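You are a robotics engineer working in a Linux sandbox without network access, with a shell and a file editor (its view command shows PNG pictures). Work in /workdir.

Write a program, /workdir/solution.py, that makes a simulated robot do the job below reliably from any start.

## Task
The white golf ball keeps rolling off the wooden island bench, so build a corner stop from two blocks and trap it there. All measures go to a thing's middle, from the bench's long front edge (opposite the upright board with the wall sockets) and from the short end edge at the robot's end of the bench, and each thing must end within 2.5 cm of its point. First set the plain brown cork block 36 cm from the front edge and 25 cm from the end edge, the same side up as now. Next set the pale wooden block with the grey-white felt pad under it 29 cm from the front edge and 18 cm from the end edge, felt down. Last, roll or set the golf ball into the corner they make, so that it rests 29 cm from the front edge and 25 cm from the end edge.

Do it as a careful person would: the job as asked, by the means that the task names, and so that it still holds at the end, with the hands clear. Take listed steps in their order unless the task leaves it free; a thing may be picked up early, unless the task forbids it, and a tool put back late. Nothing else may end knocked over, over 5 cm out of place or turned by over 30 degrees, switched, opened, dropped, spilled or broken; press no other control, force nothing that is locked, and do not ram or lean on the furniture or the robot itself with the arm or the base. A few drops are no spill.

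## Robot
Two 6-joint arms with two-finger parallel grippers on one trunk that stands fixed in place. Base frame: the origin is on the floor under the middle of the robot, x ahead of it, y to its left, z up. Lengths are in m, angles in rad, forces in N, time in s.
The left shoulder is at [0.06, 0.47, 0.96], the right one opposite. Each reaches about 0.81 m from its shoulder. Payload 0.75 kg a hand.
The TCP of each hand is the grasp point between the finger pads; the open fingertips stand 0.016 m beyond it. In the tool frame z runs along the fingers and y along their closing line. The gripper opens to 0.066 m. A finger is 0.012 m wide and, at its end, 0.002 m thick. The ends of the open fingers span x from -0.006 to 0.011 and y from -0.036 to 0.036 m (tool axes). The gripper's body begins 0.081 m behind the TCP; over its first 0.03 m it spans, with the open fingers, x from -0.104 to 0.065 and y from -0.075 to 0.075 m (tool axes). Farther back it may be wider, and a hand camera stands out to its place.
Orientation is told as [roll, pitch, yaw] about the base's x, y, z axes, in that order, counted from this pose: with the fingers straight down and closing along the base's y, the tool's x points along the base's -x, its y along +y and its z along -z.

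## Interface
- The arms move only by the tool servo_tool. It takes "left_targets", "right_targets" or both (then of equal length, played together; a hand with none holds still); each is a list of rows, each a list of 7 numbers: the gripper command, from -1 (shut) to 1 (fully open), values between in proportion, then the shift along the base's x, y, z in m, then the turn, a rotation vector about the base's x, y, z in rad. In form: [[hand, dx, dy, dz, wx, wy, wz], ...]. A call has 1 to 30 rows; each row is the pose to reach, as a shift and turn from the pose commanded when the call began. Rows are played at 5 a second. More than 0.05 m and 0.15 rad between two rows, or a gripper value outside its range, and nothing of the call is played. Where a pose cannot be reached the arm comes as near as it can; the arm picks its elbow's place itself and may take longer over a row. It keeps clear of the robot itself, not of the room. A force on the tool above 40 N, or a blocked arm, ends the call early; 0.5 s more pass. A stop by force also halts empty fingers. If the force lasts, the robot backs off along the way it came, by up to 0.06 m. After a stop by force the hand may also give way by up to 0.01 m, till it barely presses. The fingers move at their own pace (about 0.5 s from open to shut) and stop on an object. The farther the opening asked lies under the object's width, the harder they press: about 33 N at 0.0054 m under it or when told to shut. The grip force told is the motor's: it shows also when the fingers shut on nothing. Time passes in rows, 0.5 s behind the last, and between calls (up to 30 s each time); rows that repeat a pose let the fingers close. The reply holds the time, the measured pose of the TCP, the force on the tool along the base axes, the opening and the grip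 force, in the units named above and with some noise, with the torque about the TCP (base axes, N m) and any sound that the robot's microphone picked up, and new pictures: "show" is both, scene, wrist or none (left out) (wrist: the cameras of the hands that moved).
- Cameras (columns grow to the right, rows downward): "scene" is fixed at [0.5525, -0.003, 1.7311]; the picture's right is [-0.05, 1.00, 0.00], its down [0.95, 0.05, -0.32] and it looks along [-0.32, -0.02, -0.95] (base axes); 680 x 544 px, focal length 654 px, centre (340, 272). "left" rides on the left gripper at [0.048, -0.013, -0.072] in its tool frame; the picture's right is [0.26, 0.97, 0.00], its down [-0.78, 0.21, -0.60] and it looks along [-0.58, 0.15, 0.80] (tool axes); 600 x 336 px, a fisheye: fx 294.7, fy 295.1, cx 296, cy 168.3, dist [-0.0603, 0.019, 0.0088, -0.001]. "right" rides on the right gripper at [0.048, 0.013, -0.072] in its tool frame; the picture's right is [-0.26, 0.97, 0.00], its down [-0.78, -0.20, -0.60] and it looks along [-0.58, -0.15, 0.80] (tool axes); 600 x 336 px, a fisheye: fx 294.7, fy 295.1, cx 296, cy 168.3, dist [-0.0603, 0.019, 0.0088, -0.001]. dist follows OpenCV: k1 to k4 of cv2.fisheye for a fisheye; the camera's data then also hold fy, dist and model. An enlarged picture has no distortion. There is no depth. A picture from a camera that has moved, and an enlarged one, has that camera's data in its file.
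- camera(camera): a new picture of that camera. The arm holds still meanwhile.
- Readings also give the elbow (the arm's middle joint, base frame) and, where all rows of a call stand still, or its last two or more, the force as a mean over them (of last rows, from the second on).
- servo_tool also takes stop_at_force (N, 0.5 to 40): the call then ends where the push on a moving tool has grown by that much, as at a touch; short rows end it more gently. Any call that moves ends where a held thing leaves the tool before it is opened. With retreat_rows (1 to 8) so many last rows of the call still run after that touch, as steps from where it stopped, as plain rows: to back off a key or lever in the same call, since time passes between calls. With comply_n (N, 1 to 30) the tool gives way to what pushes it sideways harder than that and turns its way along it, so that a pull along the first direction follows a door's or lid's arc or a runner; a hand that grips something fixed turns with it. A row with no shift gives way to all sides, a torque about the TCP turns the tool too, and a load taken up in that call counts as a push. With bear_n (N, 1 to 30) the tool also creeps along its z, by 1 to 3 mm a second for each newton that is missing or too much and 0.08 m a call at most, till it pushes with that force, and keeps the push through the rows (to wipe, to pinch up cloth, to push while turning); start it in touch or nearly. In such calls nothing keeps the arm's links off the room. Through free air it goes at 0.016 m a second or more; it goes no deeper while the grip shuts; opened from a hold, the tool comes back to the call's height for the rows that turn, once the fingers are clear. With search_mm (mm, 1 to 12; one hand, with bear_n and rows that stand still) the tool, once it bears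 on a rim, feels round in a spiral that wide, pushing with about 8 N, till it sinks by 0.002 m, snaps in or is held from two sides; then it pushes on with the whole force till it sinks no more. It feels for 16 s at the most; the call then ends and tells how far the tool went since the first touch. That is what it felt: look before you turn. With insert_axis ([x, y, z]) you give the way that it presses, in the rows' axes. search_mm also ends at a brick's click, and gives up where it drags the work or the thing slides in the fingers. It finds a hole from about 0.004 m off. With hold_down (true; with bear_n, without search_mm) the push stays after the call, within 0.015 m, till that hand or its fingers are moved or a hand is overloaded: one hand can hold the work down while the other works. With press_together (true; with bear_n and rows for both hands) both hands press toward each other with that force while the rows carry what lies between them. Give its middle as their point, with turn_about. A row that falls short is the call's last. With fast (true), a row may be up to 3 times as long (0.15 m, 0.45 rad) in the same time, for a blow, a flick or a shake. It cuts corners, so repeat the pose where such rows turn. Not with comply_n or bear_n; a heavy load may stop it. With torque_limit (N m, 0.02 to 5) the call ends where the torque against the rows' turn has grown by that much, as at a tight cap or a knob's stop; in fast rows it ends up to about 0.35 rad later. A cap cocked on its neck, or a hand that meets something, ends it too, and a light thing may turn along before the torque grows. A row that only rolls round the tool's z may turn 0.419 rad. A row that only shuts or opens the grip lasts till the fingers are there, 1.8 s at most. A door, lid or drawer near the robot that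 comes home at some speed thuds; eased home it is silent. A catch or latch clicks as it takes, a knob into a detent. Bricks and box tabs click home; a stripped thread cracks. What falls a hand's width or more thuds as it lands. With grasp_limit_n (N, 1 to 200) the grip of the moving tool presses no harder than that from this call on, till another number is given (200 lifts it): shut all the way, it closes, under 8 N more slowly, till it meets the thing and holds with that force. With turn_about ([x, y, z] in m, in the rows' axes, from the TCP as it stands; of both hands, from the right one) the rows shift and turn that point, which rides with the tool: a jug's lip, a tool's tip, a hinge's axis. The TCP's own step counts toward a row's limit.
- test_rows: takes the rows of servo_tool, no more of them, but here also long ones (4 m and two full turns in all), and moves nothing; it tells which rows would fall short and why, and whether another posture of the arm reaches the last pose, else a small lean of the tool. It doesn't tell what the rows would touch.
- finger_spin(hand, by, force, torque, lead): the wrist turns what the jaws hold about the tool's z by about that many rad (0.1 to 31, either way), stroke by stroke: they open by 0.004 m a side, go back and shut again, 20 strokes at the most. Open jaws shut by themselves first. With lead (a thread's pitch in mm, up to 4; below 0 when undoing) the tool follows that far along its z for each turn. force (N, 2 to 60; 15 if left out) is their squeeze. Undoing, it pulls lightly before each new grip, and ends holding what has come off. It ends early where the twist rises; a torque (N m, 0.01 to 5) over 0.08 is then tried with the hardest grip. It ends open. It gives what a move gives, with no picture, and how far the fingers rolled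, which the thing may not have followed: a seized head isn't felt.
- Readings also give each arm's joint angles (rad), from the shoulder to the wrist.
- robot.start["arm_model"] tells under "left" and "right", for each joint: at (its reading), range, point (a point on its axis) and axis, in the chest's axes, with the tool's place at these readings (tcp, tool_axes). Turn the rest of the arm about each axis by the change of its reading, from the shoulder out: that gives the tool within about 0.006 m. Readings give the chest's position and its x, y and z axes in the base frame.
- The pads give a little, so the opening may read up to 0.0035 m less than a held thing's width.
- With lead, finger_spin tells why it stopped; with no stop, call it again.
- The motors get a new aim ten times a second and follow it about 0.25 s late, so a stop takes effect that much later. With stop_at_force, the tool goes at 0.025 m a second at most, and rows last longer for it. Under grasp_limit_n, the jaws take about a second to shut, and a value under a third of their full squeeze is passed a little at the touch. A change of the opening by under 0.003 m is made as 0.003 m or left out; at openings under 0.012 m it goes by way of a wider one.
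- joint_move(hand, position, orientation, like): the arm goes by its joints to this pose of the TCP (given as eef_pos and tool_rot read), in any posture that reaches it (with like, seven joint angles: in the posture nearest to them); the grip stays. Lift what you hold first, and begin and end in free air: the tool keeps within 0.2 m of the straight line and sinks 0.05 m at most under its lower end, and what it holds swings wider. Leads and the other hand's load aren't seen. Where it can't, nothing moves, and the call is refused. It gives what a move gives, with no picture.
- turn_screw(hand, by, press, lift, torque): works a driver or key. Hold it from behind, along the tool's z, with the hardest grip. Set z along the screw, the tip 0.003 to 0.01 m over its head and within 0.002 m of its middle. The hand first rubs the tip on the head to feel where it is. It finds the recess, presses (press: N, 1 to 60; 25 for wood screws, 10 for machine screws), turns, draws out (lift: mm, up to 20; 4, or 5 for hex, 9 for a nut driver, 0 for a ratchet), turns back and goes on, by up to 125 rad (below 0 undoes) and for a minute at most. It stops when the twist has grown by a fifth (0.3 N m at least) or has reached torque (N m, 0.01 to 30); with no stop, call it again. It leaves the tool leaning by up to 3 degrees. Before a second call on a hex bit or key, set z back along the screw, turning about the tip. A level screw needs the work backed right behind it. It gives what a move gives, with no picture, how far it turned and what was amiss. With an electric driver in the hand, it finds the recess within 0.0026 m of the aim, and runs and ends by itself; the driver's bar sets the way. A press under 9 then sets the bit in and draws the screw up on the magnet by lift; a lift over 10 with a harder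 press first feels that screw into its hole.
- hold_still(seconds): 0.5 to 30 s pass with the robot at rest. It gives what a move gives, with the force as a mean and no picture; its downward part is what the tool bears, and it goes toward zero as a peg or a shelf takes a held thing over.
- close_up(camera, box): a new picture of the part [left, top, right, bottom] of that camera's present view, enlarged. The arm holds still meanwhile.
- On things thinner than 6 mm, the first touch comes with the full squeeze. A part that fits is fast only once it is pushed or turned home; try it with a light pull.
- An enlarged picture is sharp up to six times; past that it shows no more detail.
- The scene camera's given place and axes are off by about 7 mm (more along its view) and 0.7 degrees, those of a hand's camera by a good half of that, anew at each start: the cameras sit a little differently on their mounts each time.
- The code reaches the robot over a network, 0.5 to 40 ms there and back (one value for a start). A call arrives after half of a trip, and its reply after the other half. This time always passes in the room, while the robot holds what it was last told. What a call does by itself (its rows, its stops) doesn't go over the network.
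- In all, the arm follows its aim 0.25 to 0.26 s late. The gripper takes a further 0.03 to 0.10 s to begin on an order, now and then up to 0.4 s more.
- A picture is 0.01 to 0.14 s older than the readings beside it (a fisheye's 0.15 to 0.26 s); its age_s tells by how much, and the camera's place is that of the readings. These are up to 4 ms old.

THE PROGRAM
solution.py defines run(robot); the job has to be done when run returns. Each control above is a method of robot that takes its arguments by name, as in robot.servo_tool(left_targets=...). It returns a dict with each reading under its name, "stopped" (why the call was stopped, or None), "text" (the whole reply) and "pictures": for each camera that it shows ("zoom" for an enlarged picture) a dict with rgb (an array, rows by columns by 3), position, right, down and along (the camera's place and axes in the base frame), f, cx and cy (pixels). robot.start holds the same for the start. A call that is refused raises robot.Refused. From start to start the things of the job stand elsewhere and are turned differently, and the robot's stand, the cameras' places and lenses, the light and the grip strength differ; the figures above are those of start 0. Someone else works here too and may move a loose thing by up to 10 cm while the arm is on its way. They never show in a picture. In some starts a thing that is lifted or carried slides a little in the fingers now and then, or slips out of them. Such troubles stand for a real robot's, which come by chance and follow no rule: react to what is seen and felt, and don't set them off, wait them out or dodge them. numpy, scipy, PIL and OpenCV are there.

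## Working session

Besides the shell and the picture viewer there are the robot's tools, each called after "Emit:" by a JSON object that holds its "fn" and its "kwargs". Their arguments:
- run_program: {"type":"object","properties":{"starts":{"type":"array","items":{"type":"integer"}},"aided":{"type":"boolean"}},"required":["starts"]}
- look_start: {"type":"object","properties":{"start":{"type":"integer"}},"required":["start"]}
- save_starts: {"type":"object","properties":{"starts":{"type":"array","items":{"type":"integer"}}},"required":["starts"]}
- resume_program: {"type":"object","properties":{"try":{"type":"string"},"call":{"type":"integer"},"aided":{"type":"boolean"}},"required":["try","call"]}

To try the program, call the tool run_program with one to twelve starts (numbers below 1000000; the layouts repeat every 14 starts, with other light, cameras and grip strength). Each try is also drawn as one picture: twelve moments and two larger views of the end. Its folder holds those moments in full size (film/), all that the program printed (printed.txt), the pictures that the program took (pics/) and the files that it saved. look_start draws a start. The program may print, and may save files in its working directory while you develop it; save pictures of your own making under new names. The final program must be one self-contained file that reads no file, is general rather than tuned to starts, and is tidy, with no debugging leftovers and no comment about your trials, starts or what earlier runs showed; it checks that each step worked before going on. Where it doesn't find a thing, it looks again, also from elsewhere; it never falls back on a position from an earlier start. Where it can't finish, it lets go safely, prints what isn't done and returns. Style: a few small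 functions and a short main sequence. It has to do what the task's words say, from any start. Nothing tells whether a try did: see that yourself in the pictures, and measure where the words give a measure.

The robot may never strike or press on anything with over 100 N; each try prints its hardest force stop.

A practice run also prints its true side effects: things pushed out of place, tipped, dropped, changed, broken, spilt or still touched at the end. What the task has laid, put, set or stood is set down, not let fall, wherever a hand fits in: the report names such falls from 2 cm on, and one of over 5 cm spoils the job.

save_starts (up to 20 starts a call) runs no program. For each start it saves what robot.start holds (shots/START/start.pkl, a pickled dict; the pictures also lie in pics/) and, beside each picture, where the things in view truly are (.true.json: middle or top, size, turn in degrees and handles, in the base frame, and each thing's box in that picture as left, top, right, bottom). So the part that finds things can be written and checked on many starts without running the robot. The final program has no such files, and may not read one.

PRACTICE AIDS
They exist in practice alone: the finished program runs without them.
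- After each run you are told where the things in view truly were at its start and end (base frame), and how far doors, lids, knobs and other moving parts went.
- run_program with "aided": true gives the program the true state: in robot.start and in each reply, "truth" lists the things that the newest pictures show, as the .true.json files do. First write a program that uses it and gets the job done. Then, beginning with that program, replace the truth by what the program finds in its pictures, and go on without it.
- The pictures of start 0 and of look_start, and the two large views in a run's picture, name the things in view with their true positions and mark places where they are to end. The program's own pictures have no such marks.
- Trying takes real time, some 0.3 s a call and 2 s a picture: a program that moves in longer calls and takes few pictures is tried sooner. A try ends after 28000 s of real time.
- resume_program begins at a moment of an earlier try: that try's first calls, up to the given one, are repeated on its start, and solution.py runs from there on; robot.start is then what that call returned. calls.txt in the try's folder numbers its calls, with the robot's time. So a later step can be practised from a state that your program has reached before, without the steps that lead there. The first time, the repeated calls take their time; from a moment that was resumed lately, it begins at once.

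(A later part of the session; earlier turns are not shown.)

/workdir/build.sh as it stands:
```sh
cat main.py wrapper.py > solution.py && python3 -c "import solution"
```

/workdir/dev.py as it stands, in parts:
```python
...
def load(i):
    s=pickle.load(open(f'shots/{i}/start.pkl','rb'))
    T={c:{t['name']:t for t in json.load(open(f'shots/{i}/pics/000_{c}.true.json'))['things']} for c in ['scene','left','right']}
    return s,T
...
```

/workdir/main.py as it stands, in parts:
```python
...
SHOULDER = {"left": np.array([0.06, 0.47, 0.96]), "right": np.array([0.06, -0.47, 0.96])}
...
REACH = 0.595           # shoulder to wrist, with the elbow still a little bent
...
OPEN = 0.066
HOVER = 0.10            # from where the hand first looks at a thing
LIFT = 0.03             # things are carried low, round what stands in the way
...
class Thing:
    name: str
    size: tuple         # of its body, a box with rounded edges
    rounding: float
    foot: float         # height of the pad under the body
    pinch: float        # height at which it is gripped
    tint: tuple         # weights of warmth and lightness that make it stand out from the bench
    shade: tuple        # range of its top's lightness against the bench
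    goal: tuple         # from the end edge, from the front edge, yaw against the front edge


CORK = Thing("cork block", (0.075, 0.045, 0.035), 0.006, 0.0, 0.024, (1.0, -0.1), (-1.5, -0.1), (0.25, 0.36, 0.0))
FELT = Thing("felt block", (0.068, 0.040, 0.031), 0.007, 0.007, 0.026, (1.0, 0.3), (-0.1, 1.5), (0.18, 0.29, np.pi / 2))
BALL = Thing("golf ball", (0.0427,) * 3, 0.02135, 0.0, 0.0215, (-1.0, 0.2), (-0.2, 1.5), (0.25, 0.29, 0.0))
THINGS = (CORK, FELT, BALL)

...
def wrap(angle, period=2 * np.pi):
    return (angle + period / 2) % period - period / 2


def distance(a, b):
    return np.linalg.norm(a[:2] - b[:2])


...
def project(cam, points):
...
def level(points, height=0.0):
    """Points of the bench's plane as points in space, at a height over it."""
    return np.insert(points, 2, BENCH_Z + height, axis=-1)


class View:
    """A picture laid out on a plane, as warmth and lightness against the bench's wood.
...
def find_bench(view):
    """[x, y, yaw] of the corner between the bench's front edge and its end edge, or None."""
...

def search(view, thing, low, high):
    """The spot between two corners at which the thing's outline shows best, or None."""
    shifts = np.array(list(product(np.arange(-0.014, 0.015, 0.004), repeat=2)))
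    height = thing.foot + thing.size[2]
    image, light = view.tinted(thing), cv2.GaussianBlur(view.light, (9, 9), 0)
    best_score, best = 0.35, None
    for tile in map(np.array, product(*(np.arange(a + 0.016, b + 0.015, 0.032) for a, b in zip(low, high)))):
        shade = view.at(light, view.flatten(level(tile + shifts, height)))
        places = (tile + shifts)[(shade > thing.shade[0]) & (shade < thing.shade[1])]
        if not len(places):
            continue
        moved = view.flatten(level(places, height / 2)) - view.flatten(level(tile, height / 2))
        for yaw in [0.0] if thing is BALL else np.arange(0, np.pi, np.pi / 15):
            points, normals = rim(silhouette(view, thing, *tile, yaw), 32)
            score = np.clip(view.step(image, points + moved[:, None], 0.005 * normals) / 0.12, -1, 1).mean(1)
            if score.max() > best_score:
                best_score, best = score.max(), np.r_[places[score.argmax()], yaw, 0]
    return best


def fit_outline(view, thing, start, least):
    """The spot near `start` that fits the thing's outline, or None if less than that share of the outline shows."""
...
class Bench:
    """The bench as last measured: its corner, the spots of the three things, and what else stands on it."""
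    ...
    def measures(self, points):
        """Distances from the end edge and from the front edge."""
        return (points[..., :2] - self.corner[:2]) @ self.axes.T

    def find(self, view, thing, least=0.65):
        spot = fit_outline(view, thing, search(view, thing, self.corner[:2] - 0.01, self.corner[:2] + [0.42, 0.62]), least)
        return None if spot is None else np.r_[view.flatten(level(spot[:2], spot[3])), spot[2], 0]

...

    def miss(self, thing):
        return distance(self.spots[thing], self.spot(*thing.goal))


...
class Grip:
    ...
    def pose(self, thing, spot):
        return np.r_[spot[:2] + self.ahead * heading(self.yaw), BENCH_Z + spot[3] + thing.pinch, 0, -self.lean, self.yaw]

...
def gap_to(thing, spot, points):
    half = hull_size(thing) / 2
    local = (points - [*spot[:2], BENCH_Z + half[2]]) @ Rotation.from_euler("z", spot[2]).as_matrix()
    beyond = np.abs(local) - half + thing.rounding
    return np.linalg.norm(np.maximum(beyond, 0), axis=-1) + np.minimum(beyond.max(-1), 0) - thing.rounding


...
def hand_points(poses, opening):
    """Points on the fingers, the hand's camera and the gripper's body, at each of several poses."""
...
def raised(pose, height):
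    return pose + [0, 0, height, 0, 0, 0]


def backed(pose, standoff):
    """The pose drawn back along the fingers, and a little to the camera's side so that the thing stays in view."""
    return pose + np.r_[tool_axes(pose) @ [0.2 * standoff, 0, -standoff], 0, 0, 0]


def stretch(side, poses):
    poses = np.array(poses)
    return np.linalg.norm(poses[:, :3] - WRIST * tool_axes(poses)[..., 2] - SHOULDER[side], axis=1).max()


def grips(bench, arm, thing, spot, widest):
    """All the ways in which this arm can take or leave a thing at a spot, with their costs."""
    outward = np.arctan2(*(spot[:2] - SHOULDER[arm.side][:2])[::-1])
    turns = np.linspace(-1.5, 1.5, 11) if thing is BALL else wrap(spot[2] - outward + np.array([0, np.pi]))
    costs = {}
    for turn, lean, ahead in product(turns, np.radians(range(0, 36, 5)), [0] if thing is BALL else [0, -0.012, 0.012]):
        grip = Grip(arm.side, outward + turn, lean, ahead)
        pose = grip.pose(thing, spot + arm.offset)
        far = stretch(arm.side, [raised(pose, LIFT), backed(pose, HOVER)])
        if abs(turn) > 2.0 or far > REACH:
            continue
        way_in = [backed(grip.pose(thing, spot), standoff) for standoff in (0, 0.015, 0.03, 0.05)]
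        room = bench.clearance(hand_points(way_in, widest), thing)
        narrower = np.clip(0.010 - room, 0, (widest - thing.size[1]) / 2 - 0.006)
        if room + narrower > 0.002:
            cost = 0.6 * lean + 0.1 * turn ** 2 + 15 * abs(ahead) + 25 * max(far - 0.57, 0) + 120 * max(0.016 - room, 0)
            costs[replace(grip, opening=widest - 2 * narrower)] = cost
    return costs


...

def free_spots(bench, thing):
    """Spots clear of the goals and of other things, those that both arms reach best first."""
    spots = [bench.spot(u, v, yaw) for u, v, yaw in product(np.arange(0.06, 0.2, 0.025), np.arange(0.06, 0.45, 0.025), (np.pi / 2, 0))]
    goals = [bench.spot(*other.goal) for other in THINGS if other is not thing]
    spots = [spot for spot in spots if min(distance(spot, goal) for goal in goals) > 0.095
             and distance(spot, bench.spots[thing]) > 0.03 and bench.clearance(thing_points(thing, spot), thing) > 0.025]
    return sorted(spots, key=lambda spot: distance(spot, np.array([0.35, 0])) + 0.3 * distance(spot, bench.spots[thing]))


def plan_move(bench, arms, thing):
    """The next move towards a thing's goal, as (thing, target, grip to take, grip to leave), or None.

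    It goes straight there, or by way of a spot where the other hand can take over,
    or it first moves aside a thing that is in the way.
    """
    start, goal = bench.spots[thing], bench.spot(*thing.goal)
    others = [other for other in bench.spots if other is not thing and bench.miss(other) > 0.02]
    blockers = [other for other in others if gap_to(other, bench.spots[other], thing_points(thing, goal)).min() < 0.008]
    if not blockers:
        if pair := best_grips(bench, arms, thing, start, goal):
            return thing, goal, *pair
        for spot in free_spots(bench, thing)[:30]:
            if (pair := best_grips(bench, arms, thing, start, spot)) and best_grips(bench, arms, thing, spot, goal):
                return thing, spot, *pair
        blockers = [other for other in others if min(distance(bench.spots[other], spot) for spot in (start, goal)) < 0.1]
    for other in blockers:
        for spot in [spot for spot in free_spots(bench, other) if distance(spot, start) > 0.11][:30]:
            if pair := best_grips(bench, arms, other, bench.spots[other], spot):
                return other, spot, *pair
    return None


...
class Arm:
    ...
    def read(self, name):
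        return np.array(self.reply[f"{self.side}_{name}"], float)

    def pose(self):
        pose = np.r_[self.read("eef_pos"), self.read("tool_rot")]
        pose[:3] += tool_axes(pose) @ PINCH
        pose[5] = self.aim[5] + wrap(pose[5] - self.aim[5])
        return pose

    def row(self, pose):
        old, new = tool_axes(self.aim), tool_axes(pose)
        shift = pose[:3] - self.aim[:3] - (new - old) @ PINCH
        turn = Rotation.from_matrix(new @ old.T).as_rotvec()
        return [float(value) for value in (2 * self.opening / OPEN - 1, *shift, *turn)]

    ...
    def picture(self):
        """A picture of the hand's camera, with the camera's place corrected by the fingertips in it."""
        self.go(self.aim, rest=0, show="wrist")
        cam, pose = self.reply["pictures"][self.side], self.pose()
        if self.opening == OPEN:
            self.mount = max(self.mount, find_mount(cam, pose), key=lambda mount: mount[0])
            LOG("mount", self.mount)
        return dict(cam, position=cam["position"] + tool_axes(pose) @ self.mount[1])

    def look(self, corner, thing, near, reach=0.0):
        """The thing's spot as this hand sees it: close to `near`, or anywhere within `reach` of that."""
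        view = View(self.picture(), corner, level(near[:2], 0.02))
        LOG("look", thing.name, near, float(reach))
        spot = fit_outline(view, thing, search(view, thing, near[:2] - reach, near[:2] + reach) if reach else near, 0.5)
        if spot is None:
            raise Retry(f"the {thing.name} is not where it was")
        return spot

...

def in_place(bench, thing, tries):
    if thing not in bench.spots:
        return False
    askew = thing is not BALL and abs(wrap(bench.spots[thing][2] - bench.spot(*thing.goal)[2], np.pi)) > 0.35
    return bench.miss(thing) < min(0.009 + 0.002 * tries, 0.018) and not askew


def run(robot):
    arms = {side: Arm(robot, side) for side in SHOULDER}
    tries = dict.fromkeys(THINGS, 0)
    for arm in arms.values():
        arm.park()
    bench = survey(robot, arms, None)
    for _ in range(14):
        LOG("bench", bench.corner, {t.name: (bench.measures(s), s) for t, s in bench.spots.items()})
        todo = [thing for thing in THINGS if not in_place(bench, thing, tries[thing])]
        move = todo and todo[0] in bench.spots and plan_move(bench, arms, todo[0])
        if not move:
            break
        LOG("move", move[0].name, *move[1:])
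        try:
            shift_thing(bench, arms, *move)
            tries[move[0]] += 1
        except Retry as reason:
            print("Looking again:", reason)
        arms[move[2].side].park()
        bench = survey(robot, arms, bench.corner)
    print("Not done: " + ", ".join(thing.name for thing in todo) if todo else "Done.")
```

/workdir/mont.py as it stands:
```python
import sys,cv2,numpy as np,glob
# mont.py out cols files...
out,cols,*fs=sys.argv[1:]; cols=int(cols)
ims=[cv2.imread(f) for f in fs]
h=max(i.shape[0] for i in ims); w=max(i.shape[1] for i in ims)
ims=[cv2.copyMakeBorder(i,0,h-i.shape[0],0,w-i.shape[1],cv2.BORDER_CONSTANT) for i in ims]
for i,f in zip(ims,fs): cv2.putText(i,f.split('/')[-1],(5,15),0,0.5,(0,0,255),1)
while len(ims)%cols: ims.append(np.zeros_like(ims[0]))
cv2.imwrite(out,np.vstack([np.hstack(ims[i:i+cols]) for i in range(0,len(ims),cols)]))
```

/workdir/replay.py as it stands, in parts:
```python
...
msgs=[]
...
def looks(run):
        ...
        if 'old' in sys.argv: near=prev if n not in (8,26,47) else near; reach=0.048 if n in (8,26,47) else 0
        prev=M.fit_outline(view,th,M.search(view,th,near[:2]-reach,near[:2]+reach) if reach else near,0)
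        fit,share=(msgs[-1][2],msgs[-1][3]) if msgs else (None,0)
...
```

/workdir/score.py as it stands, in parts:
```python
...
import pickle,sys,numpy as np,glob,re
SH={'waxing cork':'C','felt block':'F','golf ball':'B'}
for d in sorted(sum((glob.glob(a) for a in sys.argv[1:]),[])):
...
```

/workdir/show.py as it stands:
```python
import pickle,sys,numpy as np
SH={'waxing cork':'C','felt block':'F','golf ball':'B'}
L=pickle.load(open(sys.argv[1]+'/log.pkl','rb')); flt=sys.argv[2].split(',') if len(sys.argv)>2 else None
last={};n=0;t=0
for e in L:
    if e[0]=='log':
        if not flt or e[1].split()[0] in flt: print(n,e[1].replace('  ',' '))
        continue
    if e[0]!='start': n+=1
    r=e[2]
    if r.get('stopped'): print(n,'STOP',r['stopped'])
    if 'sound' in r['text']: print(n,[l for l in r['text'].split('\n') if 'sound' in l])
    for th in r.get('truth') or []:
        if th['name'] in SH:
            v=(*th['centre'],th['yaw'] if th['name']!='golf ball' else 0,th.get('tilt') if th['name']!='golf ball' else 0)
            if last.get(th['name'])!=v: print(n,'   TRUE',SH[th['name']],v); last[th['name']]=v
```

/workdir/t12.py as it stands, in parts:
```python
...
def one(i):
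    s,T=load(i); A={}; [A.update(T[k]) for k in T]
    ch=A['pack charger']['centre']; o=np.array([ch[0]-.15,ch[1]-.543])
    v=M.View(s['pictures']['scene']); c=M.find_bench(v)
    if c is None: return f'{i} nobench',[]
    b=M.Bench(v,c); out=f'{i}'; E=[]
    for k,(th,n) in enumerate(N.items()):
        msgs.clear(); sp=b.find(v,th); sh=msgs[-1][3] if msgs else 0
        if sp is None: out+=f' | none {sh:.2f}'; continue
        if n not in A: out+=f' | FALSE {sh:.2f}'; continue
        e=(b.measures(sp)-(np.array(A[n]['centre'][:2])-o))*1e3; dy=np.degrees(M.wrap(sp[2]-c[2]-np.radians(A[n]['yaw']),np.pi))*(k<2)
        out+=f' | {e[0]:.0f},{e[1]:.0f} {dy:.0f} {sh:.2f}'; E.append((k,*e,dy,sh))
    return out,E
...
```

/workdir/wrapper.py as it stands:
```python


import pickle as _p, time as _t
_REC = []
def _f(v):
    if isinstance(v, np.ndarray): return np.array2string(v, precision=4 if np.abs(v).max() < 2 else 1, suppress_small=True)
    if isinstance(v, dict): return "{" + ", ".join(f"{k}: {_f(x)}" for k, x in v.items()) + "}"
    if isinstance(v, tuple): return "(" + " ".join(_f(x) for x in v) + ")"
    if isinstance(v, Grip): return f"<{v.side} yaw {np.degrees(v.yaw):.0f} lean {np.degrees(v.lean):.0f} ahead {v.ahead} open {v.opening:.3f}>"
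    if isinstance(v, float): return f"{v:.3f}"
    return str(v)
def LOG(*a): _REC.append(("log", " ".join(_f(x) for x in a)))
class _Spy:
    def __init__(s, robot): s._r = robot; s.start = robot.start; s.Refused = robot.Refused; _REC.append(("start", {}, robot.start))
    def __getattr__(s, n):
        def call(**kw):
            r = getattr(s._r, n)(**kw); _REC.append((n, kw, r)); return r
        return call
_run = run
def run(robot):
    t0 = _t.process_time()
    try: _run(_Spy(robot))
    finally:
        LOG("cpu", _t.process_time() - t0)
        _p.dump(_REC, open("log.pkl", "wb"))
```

```bash
cd /workdir && python3 replay.py runs/009_start4 pics/m.png 44 6 | cut -c1-150; python3 show.py runs/009_start4 bench,move | sed -n 8,14p | cut -c1-260;  python3 show.py runs/009_start0 bench | tail -1
```

```text
47 cork block [ 0.3439 -0.0187  1.6073  0.0143 -0.0069  0.0153] 0.47
52 cork block [ 0.3452 -0.0185  1.6075  0.013  -0.0067  0.0163] 0.49
57 cork block [ 0.3412 -0.0189  1.6263  0.0169 -0.0078  0.0222] 0.51
62 cork block [ 0.3373 -0.0185  1.6501  0.0209  0.0035 -0.009 ] 0.43
67 cork block [ 0.3423 -0.0186  1.6232  0.0154 -0.0075  0.0191] 0.5
74 cork block [ 0.3481 -0.0321  0.0417 -0.0024  0.011   0.0192] 0.74
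13 move cork block [ 0.34  -0.0413 -0.001  0.  ] <right yaw 90 lean 0 ahead 0 open 0.066> <right yaw -0 lean 0 ahead 0 open 0.059>
25    TRUE C (0.401, -0.193, 0.897, -89.0, 0)
26    TRUE C (0.402, -0.192, 0.897, -89.0, 0)
27    TRUE C (0.398, -0.196, 0.913, -89.0, 3)
28    TRUE C (0.367, -0.118, 0.929, -133.0, 2)
29    TRUE C (0.336, -0.04, 0.928, -178.0, 2)
30    TRUE C (0.338, -0.037, 0.92, -178.0, 2)
109 bench [ 0.311 -0.2736 0.011 ] {cork block: ([0.2473 0.3622] [0.5543 0.0913 0.0619 0.  ]), felt block: ([0.1854 0.2888] [0.4932 0.0172 1.5065 0.  ]), golf ball: ([0.0266 0.252 ] [ 0.3348 -0.0213 0.0105 0.  ])}
```

View /workdir/pics/m.png

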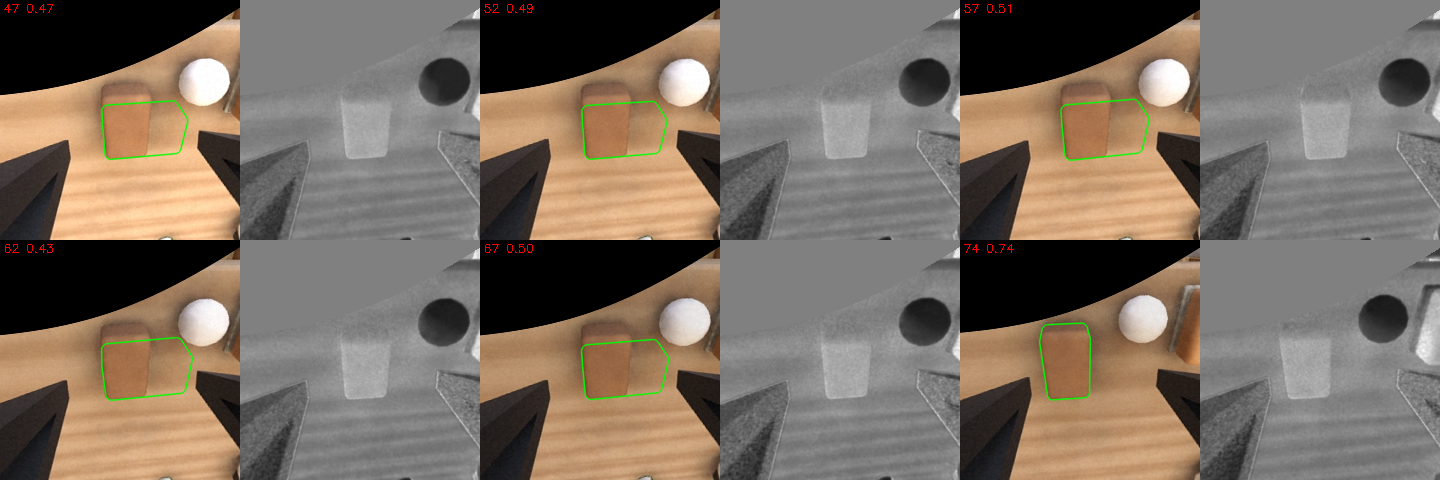

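```bash
cd /workdir && python3 - <<'EOF'
s=open('main.py').read()
s=s.replace('''def search(view, thing, low, high):
    """The spot between two corners at which''','''def search(view, thing, low, high, yaws):
    """The spot between two corners, with one of these yaws, at which''')
s=s.replace("for yaw in [0.0] if thing is BALL else np.arange(0, np.pi, np.pi / 15):","for yaw in [0.0] if thing is BALL else yaws:")
s=s.replace('''        spot = fit_outline(view, thing, search(view, thing, self.corner[:2] - 0.01, self.corner[:2] + [0.42, 0.62]), least)
''','''        start = search(view, thing, self.corner[:2] - 0.01, self.corner[:2] + [0.42, 0.62], np.arange(0, np.pi, np.pi / 15))
        spot = fit_outline(view, thing, start, least)
''')
s=s.replace('''        spot = fit_outline(view, thing, search(view, thing, near[:2] - reach, near[:2] + reach) if reach else near, 0.5)
''','''        if reach:
            near = search(view, thing, near[:2] - reach, near[:2] + reach, near[2] + np.array([-0.15, 0, 0.15]))
        spot = fit_outline(view, thing, near, 0.5)
''')
s=s.replace("[0.2 * standoff, 0, -standoff]","[0.3 * standoff, 0, -standoff]")
open('main.py','w').write(s)
s=open('replay.py').read()
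s=s.replace("M.search(view,th,near[:2]-reach,near[:2]+reach)","M.search(view,th,near[:2]-reach,near[:2]+reach,near[2]+np.array([-.15,0,.15]))")
open('replay.py','w').write(s)
EOF
cat > t13.py <<'EOF'
import sys,glob,numpy as np,dataclasses
import replay as RP, main as M
from multiprocessing import Pool
T={'cork block':[(1,-.1),(1,-.2),(1,-.35),(1,-.5)],'felt block':[(1,.3),(1,.15),(1,.5),(1,0)],'golf ball':[(-1,.2),(-1,0),(-1,.4),(-1,.6)]}
def one(run):
    out=[]
    for n,cam,corner,th,v,rep in RP.looks(run):
        near,reach=v[:4],v[4]; view=M.View(cam,corner,M.level(near[:2],0.02)); row=[]; old=th.tint
        for t in T[th.name]:
            object.__setattr__(th,'tint',t); RP.msgs.clear()
            f=M.fit_outline(view,th,M.search(view,th,near[:2]-reach,near[:2]+reach,near[2]+np.array([-.15,0,.15])) if reach else near,0)
            row.append((RP.msgs[-1][3],np.linalg.norm(f[:2]-near[:2])*1e3) if f is not None else (0,0))
        object.__setattr__(th,'tint',old); out.append((run,n,th.name,reach,row))
    return out
if __name__=='__main__':
    R=sum(Pool(2).map(one,sorted(sum((glob.glob(a) for a in sys.argv[1:]),[]))),[])
    for k in T:
        for first in (1,0):
            a=np.array([r[4] for r in R if r[2]==k and (r[3]>0)==first])
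            print(k,first,len(a),'median',np.median(a[...,0],0).round(2),'p15',np.percentile(a[...,0],15,axis=0).round(2),'jump',a[...,1].mean(0).round(1))
    for r in R:
        if min(x[0] for x in r[4])<0.55: print(r[:4],np.array(r[4]).round(2).T.tolist())
EOF
OMP_NUM_THREADS=1 python3 t13.py 'runs/008*' 'runs/009*'
```

```text
cork block 1 16 median [0.78 0.78 0.85 0.89] p15 [0.68 0.71 0.78 0.82] jump [9.1 8.4 8.  7.5]
cork block 0 29 median [0.84 0.86 0.82 0.81] p15 [0.68 0.68 0.7  0.69] jump [1.3 1.2 2.  2.2]
felt block 1 5 median [1.   1.   1.   0.97] p15 [1.   1.   1.   0.94] jump [8.3 7.9 9.  7.4]
felt block 0 15 median [1.   1.   1.   0.96] p15 [0.83 0.88 0.84 0.84] jump [1.3 1.4 1.4 1.9]
golf ball 1 4 median [1. 1. 1. 1.] p15 [0.98 0.99 0.98 0.98] jump [8.4 8.3 8.5 8.6]
golf ball 0 12 median [1. 1. 1. 1.] p15 [0.97 0.96 0.97 0.97] jump [1.3 1.3 1.4 1.4]
('runs/009_start0', 8, 'cork block', np.float64(0.0)) [[0, 0, 0, 0], [0, 0, 0, 0]]
('runs/009_start3', 10, 'cork block', np.float64(0.0)) [[0, 0, 0, 0], [0, 0, 0, 0]]
('runs/009_start4', 10, 'cork block', np.float64(0.0)) [[0.0, 0.0, 0.31, 0.46], [0.0, 0.0, 11.4, 11.45]]
```

```bash
cd /workdir && sed -i 's/0.024, (1.0, -0.1)/0.024, (1.0, -0.25)/' main.py && cat > t14.py <<'EOF'
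from dev import *
import main as M, sys, time
from multiprocessing import Pool
msgs=[]; M.LOG=lambda *a: msgs.append(a)
N={M.CORK:'waxing cork',M.FELT:'felt block',M.BALL:'golf ball'}
def one(i):
    s,T=load(i); A={}; [A.update(T[k]) for k in T]
    ch=A['pack charger']['centre']; o=np.array([ch[0]-.15,ch[1]-.543])
    v=M.View(s['pictures']['scene']); c=M.find_bench(v)
    if c is None or i==4: return []
    b=M.Bench(v,c); E=[]
    for k,(th,n) in enumerate(N.items()):
        msgs.clear(); sp=b.find(v,th); sh=msgs[-1][3] if msgs else 0
        if sp is None or n not in A: continue
        t=np.array(A[n]['centre'][:2])-o
        E.append((i,k,*(b.measures(sp)-t)*1e3,sh,*((v.eye[:2]-c[:2])/(v.eye[2]-.88)),*t))
    return E
if __name__=='__main__':
    E=np.array(sum(Pool(2).map(one,range(60)),[])); np.save('E.npy',E)
    for k in range(3): e=E[E[:,1]==k]; print(k,len(e),np.median(e[:,2:5],0).round(2),e[:,2:5].std(0).round(2))
    for ax in(0,1):
        ed=np.quantile(E[:,5+ax],np.linspace(0,1,7))
        for a,b in zip(ed,ed[1:]):
            m=(E[:,5+ax]>=a)&(E[:,5+ax]<=b); print('uv'[ax],round(a,2),round(b,2),E[m,2+ax].mean().round(1),E[m,2+ax].std().round(1))
EOF
OMP_NUM_THREADS=1 python3 t14.py
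```

```text
0 42 [-0.31 -4.09  0.98] [1.76 1.52 0.09]
1 44 [-1.33 -2.58  1.  ] [1.6  2.8  0.08]
2 41 [-1.37 -3.62  1.  ] [1.65 1.93 0.08]
u -0.33 0.01 -2.0 2.4
u 0.01 0.16 -1.1 2.2
u 0.16 0.23 -0.3 0.9
u 0.23 0.28 -1.3 1.3
u 0.28 0.32 -1.1 0.9
u 0.32 0.37 -0.6 1.5
v -0.06 0.14 -3.0 2.2
v 0.14 0.2 -3.6 1.7
v 0.2 0.3 -3.2 1.7
v 0.3 0.33 -4.3 2.6
v 0.33 0.41 -3.9 2.3
v 0.41 0.65 -3.2 2.1
```

```bash
cd /workdir && python3 -c "
import numpy as np
E=np.load('E.npy')
for ax in (0,1):
    A=np.c_[np.ones(len(E)),E[:,7],E[:,8]]; c=np.linalg.lstsq(A,E[:,2+ax],rcond=None)[0]; print(c.round(1), (c@[1,.25,.3]).round(1))
"
cat > t15.py <<'EOF'
import main as M, numpy as np, types
from itertools import product
M.LOG=lambda *a:None
class B(M.Bench):
    def __init__(s,corner): M.Bench.__init__(s,None,corner)
    def clearance(s,points,but): return min(M.gap_to(t,p,points).min() for t,p in s.spots.items() if t is not but)
for corner in ([.25,-.278,0],[.30,-.278,0],[.25,-.178,0],[.30,-.228,0]):
    b=B(np.array(corner)); b.spots={t:b.spot(*t.goal) for t in (M.CORK,M.FELT)}
    for d in ((0,0),(.005,-.005),(0,-.008)):
      out=[]
      for side in M.SHOULDER:
        for maxlean in (35,45):
          best=(-1,0,0)
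          spot=b.spot(.25+d[0],.29+d[1],0)
          for yaw,lean in product(range(-150,151,5),range(0,maxlean+1,5)):
            g=M.Grip(side,np.radians(yaw),np.radians(lean),0); p=g.pose(M.BALL,spot)
            if M.stretch(side,[M.raised(p,M.LIFT)])>M.REACH: continue
            best=max(best,(round(b.clearance(M.hand_points([p],.05),M.BALL)*1e3),yaw,lean))
          out.append(best)
      print(corner,d,out)
EOF
python3 t15.py
```

```text
[-1.   5.7 -2.5] -0.4
[-5.   4.6  5. ] -2.4
[0.25, -0.278, 0] (0, 0) [(10, 10, 35), (10, 10, 35), (12, 15, 30), (12, 15, 30)]
[0.25, -0.278, 0] (0.005, -0.005) [(11, 5, 35), (11, 5, 35), (16, 15, 30), (16, 15, 30)]
[0.25, -0.278, 0] (0, -0.008) [(13, 0, 30), (13, 0, 30), (15, 10, 30), (15, 10, 30)]
[0.3, -0.278, 0] (0, 0) [(3, -40, 30), (3, -40, 30), (5, 25, 35), (5, 25, 35)]
[0.3, -0.278, 0] (0.005, -0.005) [(6, -40, 30), (6, -40, 30), (8, 25, 35), (8, 25, 35)]
[0.3, -0.278, 0] (0, -0.008) [(7, -15, 35), (7, -15, 35), (7, 20, 35), (7, 20, 35)]
[0.25, -0.178, 0] (0, 0) [(13, 135, 0), (13, 135, 0), (-1, 0, 0), (-1, 0, 0)]
[0.25, -0.178, 0] (0.005, -0.005) [(17, 35, 10), (17, 35, 10), (-1, 0, 0), (-1, 0, 0)]
[0.25, -0.178, 0] (0, -0.008) [(18, 20, 15), (18, 20, 15), (-1, 0, 0), (-1, 0, 0)]
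[0.3, -0.228, 0] (0, 0) [(11, 15, 35), (11, 15, 35), (-1, 0, 0), (-1, 0, 0)]
[0.3, -0.228, 0] (0.005, -0.005) [(11, 10, 35), (11, 10, 35), (-1, 0, 0), (-1, 45, 45)]
[0.3, -0.228, 0] (0, -0.008) [(15, 5, 30), (15, 5, 30), (-1, 0, 0), (-1, 30, 45)]
```

```bash
cd /workdir && python3 - <<'EOF'
s=open('main.py').read()
s=s.replace('''    goal: tuple         # from the end edge, from the front edge, yaw against the front edge
''','''    goal: tuple         # from the end edge, from the front edge, yaw against the front edge
    play: tuple         # aimed this far beside the goal, to leave the fingers room in the corner
''')
a=s.index('CORK = Thing('); b=s.index('THINGS = ')
s=s[:a]+'''CORK = Thing("cork block", size=(0.075, 0.045, 0.035), rounding=0.006, foot=0.0, pinch=0.024,
             tint=(1.0, -0.25), shade=(-1.5, -0.1), goal=(0.25, 0.36, 0.0), play=(0.0, 0.001, 0.0))
FELT = Thing("felt block", size=(0.068, 0.040, 0.031), rounding=0.007, foot=0.007, pinch=0.026,
             tint=(1.0, 0.3), shade=(-0.1, 1.5), goal=(0.18, 0.29, np.pi / 2), play=(-0.005, -0.002, 0.0))
BALL = Thing("golf ball", size=(0.0427, 0.0427, 0.0427), rounding=0.02135, foot=0.0, pinch=0.0215,
             tint=(-1.0, 0.2), shade=(-0.2, 1.5), goal=(0.25, 0.29, 0.0), play=(0.001, -0.005, 0.0))
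'''+s[b:]
s=s.replace('''    def miss(self, thing):''','''    def target(self, thing):
        return self.spot(*np.add(thing.goal, thing.play))

    def miss(self, thing):''')
a=s.index('def grips(bench'); b=s.index('def free_spots(')
s=s[:a]+'''def grips(bench, arm, thing, spot, margin, taking):
    """All the ways in which this arm can take or leave a thing at a spot, with their costs."""
    outward = np.arctan2(*(spot[:2] - SHOULDER[arm.side][:2])[::-1])
    turns = np.linspace(-1.5, 1.5, 19) if thing is BALL else wrap(spot[2] - outward + np.array([0, np.pi]))
    widest, narrowest = (OPEN, thing.size[1] + 0.012) if taking else (thing.size[1] + 0.014, thing.size[1] + 0.007)
    costs = {}
    for turn, lean, ahead in product(turns, np.radians(range(0, 36, 5)), [0] if thing is BALL else [0, -0.012, 0.012]):
        grip = Grip(arm.side, outward + turn, lean, ahead)
        pose = grip.pose(thing, spot + arm.offset)
        far = stretch(arm.side, [raised(pose, LIFT), backed(pose, HOVER)])
        if abs(turn) > 2.0 or far > REACH:
            continue
        way_in = [backed(grip.pose(thing, spot), standoff) for standoff in ((0, 0.015, 0.03, 0.05) if taking else (0,))]
        room = bench.clearance(hand_points(way_in, widest), thing)
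        opening = np.clip(widest + 2 * (room - 0.010), narrowest, widest)
        if bench.clearance(hand_points(way_in, opening), thing) > margin:
            cost = 0.6 * lean + 0.1 * turn ** 2 + 15 * abs(ahead) + 25 * max(far - 0.57, 0) + 120 * max(0.016 - room, 0)
            costs[replace(grip, opening=opening)] = cost
    return costs


def best_grips(bench, arms, thing, start, target, margin):
    """The best grips to take a thing and to leave it, or None. A block has to keep its lean in the hand."""
    best_cost, best = np.inf, None
    for arm in arms.values():
        takes = grips(bench, arm, thing, start, margin, taking=True)
        leaves = grips(bench, arm, thing, target, margin, taking=False) if takes else {}
        for take, leave in product(takes, leaves):
            if thing is BALL or (take.lean, take.ahead) == (leave.lean, leave.ahead):
                cost = takes[take] + leaves[leave] + 0.1 * abs(leave.yaw - take.yaw)
                if cost < best_cost:
                    best_cost, best = cost, (take, leave)
    return best


'''+s[b:]
s=s.replace("def plan_move(bench, arms, thing):","def plan_move(bench, arms, thing, margin):")
s=s.replace("start, goal = bench.spots[thing], bench.spot(*thing.goal)","start, goal = bench.spots[thing], bench.target(thing)")
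s=s.replace("best_grips(bench, arms, thing, start, goal)","best_grips(bench, arms, thing, start, goal, margin)")
s=s.replace("if (pair := best_grips(bench, arms, thing, start, spot)) and best_grips(bench, arms, thing, spot, goal):","pair = best_grips(bench, arms, thing, start, spot, margin)\n            if pair and best_grips(bench, arms, thing, spot, goal, margin):")
s=s.replace("best_grips(bench, arms, other, bench.spots[other], spot)","best_grips(bench, arms, other, bench.spots[other], spot, margin)")
s=s.replace("move = todo and todo[0] in bench.spots and plan_move(bench, arms, todo[0])","move = todo and todo[0] in bench.spots and (plan_move(bench, arms, todo[0], 0.002) or plan_move(bench, arms, todo[0], -0.005))")
a=s.index('def in_place('); b=s.index('def run(')
s=s[:a]+'''def in_place(bench, thing, fussy):
    """Whether a thing is at its goal. A block just set down is held to a closer limit, for the sake of what follows."""
    if thing not in bench.spots:
        return False
    spot, target = bench.spots[thing], bench.target(thing)
    if thing is not BALL and fussy and (distance(spot, target) > 0.010 or abs(wrap(spot[2] - target[2], np.pi)) > 0.2):
        return False
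    return bench.miss(thing) < 0.015


'''+s[b:]
s=s.replace("in_place(bench, thing, tries[thing])]","in_place(bench, thing, thing is last and tries[thing] < 3)]")
s=s.replace("    tries = dict.fromkeys(THINGS, 0)\n","    tries, last = dict.fromkeys(THINGS, 0), None\n")
s=s.replace("            tries[move[0]] += 1\n","            last = move[0]\n            tries[last] += 1\n")
open('main.py','w').write(s)
EOF
sh build.sh
```

```text
(no output)
```

Emit:
{"fn": "run_program", "kwargs": {"starts": [14,5,6,7,8,9], "aided": true}}

```text
start 14: the program ran to its end; ended at 178 s after 104 calls; force stops 0; side effects: none; picture: runs/010_start14/film.png
truly, at the start (base frame, m): waxing cork middle [0.398, -0.098, 0.897], turned -90.0 degrees; island bench top top [1.4, 0.055, 0.88], turned -90.0 degrees; felt block middle [0.371, 0.046, 0.899], turned 0.0 degrees; golf ball middle [0.328, -0.019, 0.901], turned 151.0 degrees; pack charger middle [0.45, 0.265, 0.906], turned 0.0 degrees; cell test button middle [0.615, 0.215, 0.962], slid to -0.0 (shut 0.0, open 0.005); cell tester probe middle [0.65, 0.306, 1.1], turned to 0.0 degrees (shut 0.0, open 90.0); pack charger cord middle [0.513, 0.417, 0.919]
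truly, at the end (base frame, m): waxing cork middle [0.553, 0.087, 0.897], turned 3.0 degrees; island bench top top [1.4, 0.055, 0.88], turned -90.0 degrees; felt block middle [0.474, 0.007, 0.899], turned -91.0 degrees; golf ball middle [0.556, 0.012, 0.901], turned 159.0 degrees; pack charger middle [0.45, 0.265, 0.906], turned 0.0 degrees
truly, parts that move: cell test button slides from 0 (shut) to 5 (open) mm: -0 at the start, -0 to -0 on the way, -0 at the end; cell tester probe turns from 0 (shut) to 90 (open) degrees: 0 at the start, 0 to 0 on the way, 0 at the end; soldering station switch turns from 0 (shut) to 50 (open) degrees: -0 at the start, -0 to -0 on the way, -0 at the end
Done.

start 5: the program ran to its end; ended at 217 s after 127 calls; force stops 0; side effects: none; picture: runs/010_start5/film.png
truly, at the start (base frame, m): waxing cork middle [0.381, -0.18, 0.897], turned -90.0 degrees; island bench top top [1.35, 0.055, 0.88], turned -90.0 degrees; felt block middle [0.357, 0.068, 0.899], turned 0.0 degrees; golf ball middle [0.275, -0.033, 0.901], turned -138.0 degrees; pack charger middle [0.4, 0.265, 0.906], turned 0.0 degrees; cell test button middle [0.565, 0.215, 0.962], slid to -0.0 (shut 0.0, open 0.005); cell tester probe middle [0.6, 0.306, 1.1], turned to 0.0 degrees (shut 0.0, open 90.0); cell tester middle [0.6, 0.248, 0.952], turned 0.0 degrees; pack charger cord middle [0.463, 0.417, 0.919]; green d cell middle [0.65, 0.055, 0.91], turned 0.0 degrees; pack charger plug middle [0.49, 0.485, 1.01], turned 0.0 degrees
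truly, at the end (base frame, m): waxing cork middle [0.502, 0.085, 0.897], turned 2.0 degrees; island bench top top [1.35, 0.055, 0.88], turned -90.0 degrees; felt block middle [0.425, 0.01, 0.899], turned -92.0 degrees; golf ball middle [0.502, 0.016, 0.901], turned -153.0 degrees; pack charger middle [0.4, 0.265, 0.906], turned 0.0 degrees
truly, parts that move: cell test button slides from 0 (shut) to 5 (open) mm: -0 at the start, -0 to -0 on the way, -0 at the end; cell tester probe turns from 0 (shut) to 90 (open) degrees: 0 at the start, 0 to 0 on the way, 0 at the end; soldering station switch turns from 0 (shut) to 50 (open) degrees: -0 at the start, -0 to -0 on the way, -0 at the end
Done.

start 6: the program ran to its end; ended at 232 s after 139 calls; force stops 0; side effects: none; picture: runs/010_start6/film.png
truly, at the start (base frame, m): waxing cork middle [0.378, -0.145, 0.897], turned -90.0 degrees; island bench top top [1.35, 0.055, 0.88], turned -90.0 degrees; felt block middle [0.359, 0.08, 0.899], turned 0.0 degrees; golf ball middle [0.31, -0.09, 0.901], turned -171.0 degrees; pack charger middle [0.4, 0.265, 0.906], turned 0.0 degrees; cell test button middle [0.565, 0.215, 0.962], slid to -0.0 (shut 0.0, open 0.005); cell tester probe middle [0.6, 0.306, 1.1], turned to 0.0 degrees (shut 0.0, open 90.0); pack charger cord middle [0.463, 0.417, 0.919]; cell tester middle [0.6, 0.248, 0.952], turned 0.0 degrees; green d cell middle [0.65, 0.055, 0.91], turned 0.0 degrees; pack charger plug middle [0.49, 0.485, 1.01], turned 0.0 degrees
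truly, at the end (base frame, m): waxing cork middle [0.502, 0.083, 0.897], turned -179.0 degrees; island bench top top [1.35, 0.055, 0.88], turned -90.0 degrees; felt block middle [0.431, 0.011, 0.899], turned -89.0 degrees; golf ball middle [0.5, 0.007, 0.901], turned 176.0 degrees; pack charger middle [0.4, 0.265, 0.906], turned 0.0 degrees
truly, parts that move: cell test button slides from 0 (shut) to 5 (open) mm: -0 at the start, -0 to -0 on the way, -0 at the end; cell tester probe turns from 0 (shut) to 90 (open) degrees: 0 at the start, 0 to 0 on the way, 0 at the end; batteries drawer slides from 0 (shut) to 336 (open) mm: 0 at the start, 0 to 0 on the way, 0 at the end; soldering station switch turns from 0 (shut) to 50 (open) degrees: -0 at the start, -0 to -0 on the way, -0 at the end
Looking again: the cork block is not where it was
Done.

start 7: the program ran to its end; ended at 89 s after 44 calls; force stops 0; side effects: none; picture: runs/010_start7/film.png
truly, at the start (base frame, m): waxing cork middle [0.331, -0.025, 0.897], turned -90.0 degrees; island bench top top [1.35, 0.055, 0.88], turned -90.0 degrees; felt block middle [0.283, 0.209, 0.899], turned 0.0 degrees; golf ball middle [0.303, -0.142, 0.901], turned -68.0 degrees; pack charger middle [0.4, 0.265, 0.906], turned 0.0 degrees; cell test button middle [0.565, 0.215, 0.962], slid to -0.0 (shut 0.0, open 0.005); cell tester probe middle [0.6, 0.306, 1.1], turned to 0.0 degrees (shut 0.0, open 90.0); pack charger cord middle [0.463, 0.417, 0.919]; cell tester middle [0.6, 0.248, 0.952], turned 0.0 degrees; pack charger plug middle [0.49, 0.485, 1.01], turned 0.0 degrees; green d cell middle [0.65, 0.055, 0.91], turned 0.0 degrees
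truly, at the end (base frame, m): waxing cork middle [0.501, 0.097, 0.897], turned 1.0 degrees; island bench top top [1.35, 0.055, 0.88], turned -90.0 degrees; felt block middle [0.283, 0.209, 0.899], turned 0.0 degrees; golf ball middle [0.303, -0.142, 0.901], turned -68.0 degrees; pack charger middle [0.4, 0.265, 0.906], turned 0.0 degrees
truly, parts that move: cell test button slides from 0 (shut) to 5 (open) mm: -0 at the start, -0 to -0 on the way, -0 at the end; cell tester probe turns from 0 (shut) to 90 (open) degrees: 0 at the start, 0 to 0 on the way, 0 at the end; soldering station switch turns from 0 (shut) to 50 (open) degrees: -0 at the start, -0 to -0 on the way, -0 at the end
Not done: cork block, felt block, golf ball

start 8: the program ran to its end; ended at 290 s after 171 calls; force stops 0; side effects: none; picture: runs/010_start8/film.png
truly, at the start (base frame, m): waxing cork middle [0.351, -0.188, 0.897], turned -90.0 degrees; island bench top top [1.35, 0.055, 0.88], turned -90.0 degrees; felt block middle [0.3, 0.137, 0.899], turned 0.0 degrees; golf ball middle [0.342, -0.014, 0.901], turned 162.0 degrees; pack charger middle [0.4, 0.265, 0.906], turned 0.0 degrees; cell test button middle [0.565, 0.215, 0.962], slid to -0.0 (shut 0.0, open 0.005); cell tester probe middle [0.6, 0.306, 1.1], turned to 0.0 degrees (shut 0.0, open 90.0); cell tester middle [0.6, 0.248, 0.952], turned 0.0 degrees; pack charger cord middle [0.463, 0.417, 0.919]; green d cell middle [0.65, 0.055, 0.91], turned 0.0 degrees
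truly, at the end (base frame, m): waxing cork middle [0.503, 0.089, 0.897], turned 4.0 degrees; island bench top top [1.35, 0.055, 0.88], turned -90.0 degrees; felt block middle [0.435, 0.015, 0.899], turned -93.0 degrees; golf ball middle [0.505, 0.011, 0.901], turned 137.0 degrees; pack charger middle [0.4, 0.265, 0.906], turned 0.0 degrees
truly, parts that move: cell test button slides from 0 (shut) to 5 (open) mm: -0 at the start, -0 to -0 on the way, -0 at the end; cell tester probe turns from 0 (shut) to 90 (open) degrees: 0 at the start, 0 to 0 on the way, 0 at the end; soldering station switch turns from 0 (shut) to 50 (open) degrees: -0 at the start, -0 to -0 on the way, -0 at the end
Looking again: the left hand finds the cork block away from where the scene camera shows it
Done.

start 9: the program ran to its end; ended at 270 s after 172 calls; force stops 0; side effects: none; picture: runs/010_start9/film.png
truly, at the start (base frame, m): waxing cork middle [0.39, -0.104, 0.897], turned -90.0 degrees; island bench top top [1.35, 0.055, 0.88], turned -90.0 degrees; felt block middle [0.356, -0.026, 0.899], turned 0.0 degrees; golf ball middle [0.278, -0.072, 0.901], turned -60.0 degrees; pack charger middle [0.4, 0.265, 0.906], turned 0.0 degrees; cell test button middle [0.565, 0.215, 0.962], slid to -0.0 (shut 0.0, open 0.005); cell tester probe middle [0.6, 0.306, 1.1], turned to 0.0 degrees (shut 0.0, open 90.0); cell tester middle [0.6, 0.248, 0.952], turned 0.0 degrees; green d cell middle [0.65, 0.055, 0.91], turned 0.0 degrees; pack charger cord middle [0.463, 0.417, 0.919]
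truly, at the end (base frame, m): waxing cork middle [0.505, 0.093, 0.897], turned 0.0 degrees; island bench top top [1.35, 0.055, 0.88], turned -90.0 degrees; felt block middle [0.421, 0.017, 0.899], turned -90.0 degrees; golf ball middle [0.5, 0.021, 0.901], turned -71.0 degrees; pack charger middle [0.4, 0.265, 0.906], turned 0.0 degrees
truly, parts that move: cell test button slides from 0 (shut) to 5 (open) mm: -0 at the start, -0 to -0 on the way, -0 at the end; cell tester probe turns from 0 (shut) to 90 (open) degrees: 0 at the start, 0 to 0 on the way, 0 at the end; soldering station switch turns from 0 (shut) to 50 (open) degrees: -0 at the start, -0 to -0 on the way, -0 at the end
Done.
```

```bash
cd /workdir && python3 score.py 'runs/010*'
```

```text
runs/010_start14 104 calls |  
  3 C l -90/35>0/35 off(-12,-16,-2) grip(0,-1,-2) w0.044 | c(7,7) 
  33 F l 1/20>-90/20 off(-10,-20,1) grip(2,-1,0) w0.039 | c(7,6) f(-4,-5) 
  74 B l -41/10>-32/35 off(-8,-18,-1) grip(1,-1,1) w0.041 | c(7,6) f(-4,-5) g(9,-1)
runs/010_start5 127 calls |  
  3 C r 89/0>90/0 off(-0,-7,-2) grip(-0,0,-2) w0.044 |  
  33 C l -90/20>-0/20 off(1,-15,-1) grip(1,-1,0) w0.044 | c(2,-1) 
  67 F l -0/20>-90/20 off(0,-16,-5) grip(2,-0,-2) w0.039 | c(2,-1) f(-5,-6) 
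  97 B r 36/0>19/35 off(4,-9,-4) grip(0,-0,0) w0.040 | c(2,-1) f(-5,-6) g(1,-0)
runs/010_start6 139 calls |  
  3 C r 90/10>-0/10 [8 C moved -45,-36,0] |  
  12 C r 91/10>-0/10 off(9,3,-2) grip(-1,1,-1) w0.044 |  
  40 C l -1/15>-0/15 off(10,3,0) grip(1,2,-1) w0.044 | c(3,0) 
  76 F l -0/20>-90/20 off(11,2,-0) grip(1,-0,1) w0.039 | c(3,0) f(2,-4) 
  107 B r 29/0>19/30 off(11,-0,-4) grip(-1,-2,-4) w0.038 | c(4,0) f(2,-4) g(2,-6)
runs/010_start7 44 calls |  
  7 C l -90/10>0/10 off(1,-14,-2) [20 C moved 3,-1,1] grip(0,-3,-0) w0.044 |  MISSING
runs/010_start8 171 calls |  
  3 C r 90/0>-1/0 off(-4,-6,-0) grip(-2,2,-0) w0.044 |  
  33 C l -1/35>-1/35 |  
  41 C r -1/0>89/0 off(-5,-9,1) [54 C moved 0,-3,0] grip(-0,-0,-1) w0.044 |  
  74 C l -92/35>-1/35 off(-9,-18,-13) grip(-0,-0,1) w0.045 | c(-0,1) 
  107 F l -1/15>-91/15 off(1,-16,0) grip(1,1,-1) w0.039 | c(-0,1) f(2,-2) 
  141 B r 30/0>9/35 off(-6,-6,-1) grip(-1,-0,-3) w0.039 | c(-0,1) f(2,-2) g(2,-7)
runs/010_start9 172 calls |  
  3 C l -89/35>1/35 [16 share 0.61] off(-6,12,-10) grip(2,2,1) w0.044 | c(-12,-3) 
  38 C l -3/15>1/15 off(4,18,-4) [51 C moved 1,3,-2] grip(1,-1,2) w0.044 | c(3,3) 
  70 F l 1/20>-89/20 off(10,23,-3) grip(0,-0,2) w0.040 | c(3,3) f(-3,9) 
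  107 F l -86/15>-89/15 off(0,15,-9) [122 F moved -3,1,0] grip(-1,-1,0) w0.039 | c(3,3) f(-11,-2) 
  140 B r 31/0>18/30 off(-5,9,-1) grip(-0,-1,-2) w0.040 | c(3,3) f(-11,-2) g(-3,2)
```

```bash
cd /workdir && python3 show.py runs/010_start7 fit,bench | grep -v TRUE | sed -n '1,8p;13,30p' | cut -c1-200; ls runs/010_start7/pics/*.png | tail -5; python3 mont.py pics/m.png 2 $(ls runs/010_start7/pics/*_scene.png | sed -n '2p;$p') $(ls runs/010_start7/pics/*.png | tail -2)
```

```text
3 fit cork block [ 0.3773 0.3068 1.441  0.002 -0.0041 -0.0159] 0.422
3 fit felt block [ 0.2795 0.2242 -0.0023 0.0024 0.0177 -0.0031] 1.000
3 fit golf ball [ 0.3022 -0.1267 0.0161 0.0006 0.0002 0.0001] 1.000
4 fit cork block [ 0.3135 0.2829 1.5986 -0.0007 0.0024 -0.0093] 0.556
7 fit cork block [ 0.3284 -0.0185 1.5678 -0.0001 0.013 -0.0084] 0.733
7 bench [ 0.2519 -0.258  0.008 ] {felt block: ([0.0323 0.4822] [ 0.2803 0.2245 -0.0023 0.  ]), golf ball: ([0.0516 0.1308] [ 0.3024 -0.1268 0.0161 0.  ]), cork block: ([0.0784 0.2389] [ 0.3284 -0.0185
10 fit cork block [ 0.3329 -0.0352 1.5748 -0.0035 0.0071 0.0495] 0.978
12 fit cork block [ 0.3324 -0.0349 1.5755 -0.0032 0.0115 0.0497] 1.000
37 fit cork block [ 0.3137 0.283  1.6042 -0.0012 -0.0032 -0.008 ] 0.589
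37 fit felt block [ 0.2796 0.2244 -0.0015 0.002  0.0242 -0.0033] 0.967
37 fit golf ball [ 0.3021 -0.1266 0.0086 0.0008 0.0001 -0.0001] 1.000
38 fit cork block [ 0.3769 0.3075 1.4716 0.0014 -0.0081 -0.0151] 0.378
44 fit cork block [ 0.3971 0.3068 0.3397 -0.0013 -0.0093 0.0015] 0.300
44 bench [ 0.2519 -0.258  0.008 ] {felt block: ([0.0323 0.4823] [ 0.2803 0.2246 -0.0015 0.  ]), golf ball: ([0.0516 0.1308] [ 0.3024 -0.1268 0.0086 0.  ])}
runs/010_start7/pics/021_scene.png
runs/010_start7/pics/047_scene.png
runs/010_start7/pics/048_scene.png
runs/010_start7/pics/050_right.png
runs/010_start7/pics/055_left.png
```

```bash
cd /workdir && cat > sv.py <<'EOF'
import sys,pickle,numpy as np,cv2, main as M
M.LOG=lambda *a:None
L=[e for e in pickle.load(open(sys.argv[1]+'/log.pkl','rb')) if e[0]!='log']; rows=[]
for n in sys.argv[2:]:
    cam=list(L[int(n)][2]['pictures'].values())[0]; v=M.View(cam); sl=np.s_[40:330,120:]
    rgb=cv2.remap(cam['rgb'],M.project(cam,M.level(v.grid)).astype(np.float32),None,cv2.INTER_LINEAR)[...,::-1]
    g=lambda i,k: cv2.cvtColor(np.clip(128+np.nan_to_num(i)*k,0,255).astype(np.uint8),cv2.COLOR_GRAY2BGR)[sl]
    rows.append(np.hstack([rgb[sl],g(v.warm,400),g(v.light,200)]))
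cv2.imwrite('pics/m.png',np.vstack(rows))
EOF
python3 sv.py runs/010_start7 3 37
```

```text
(no output)
```

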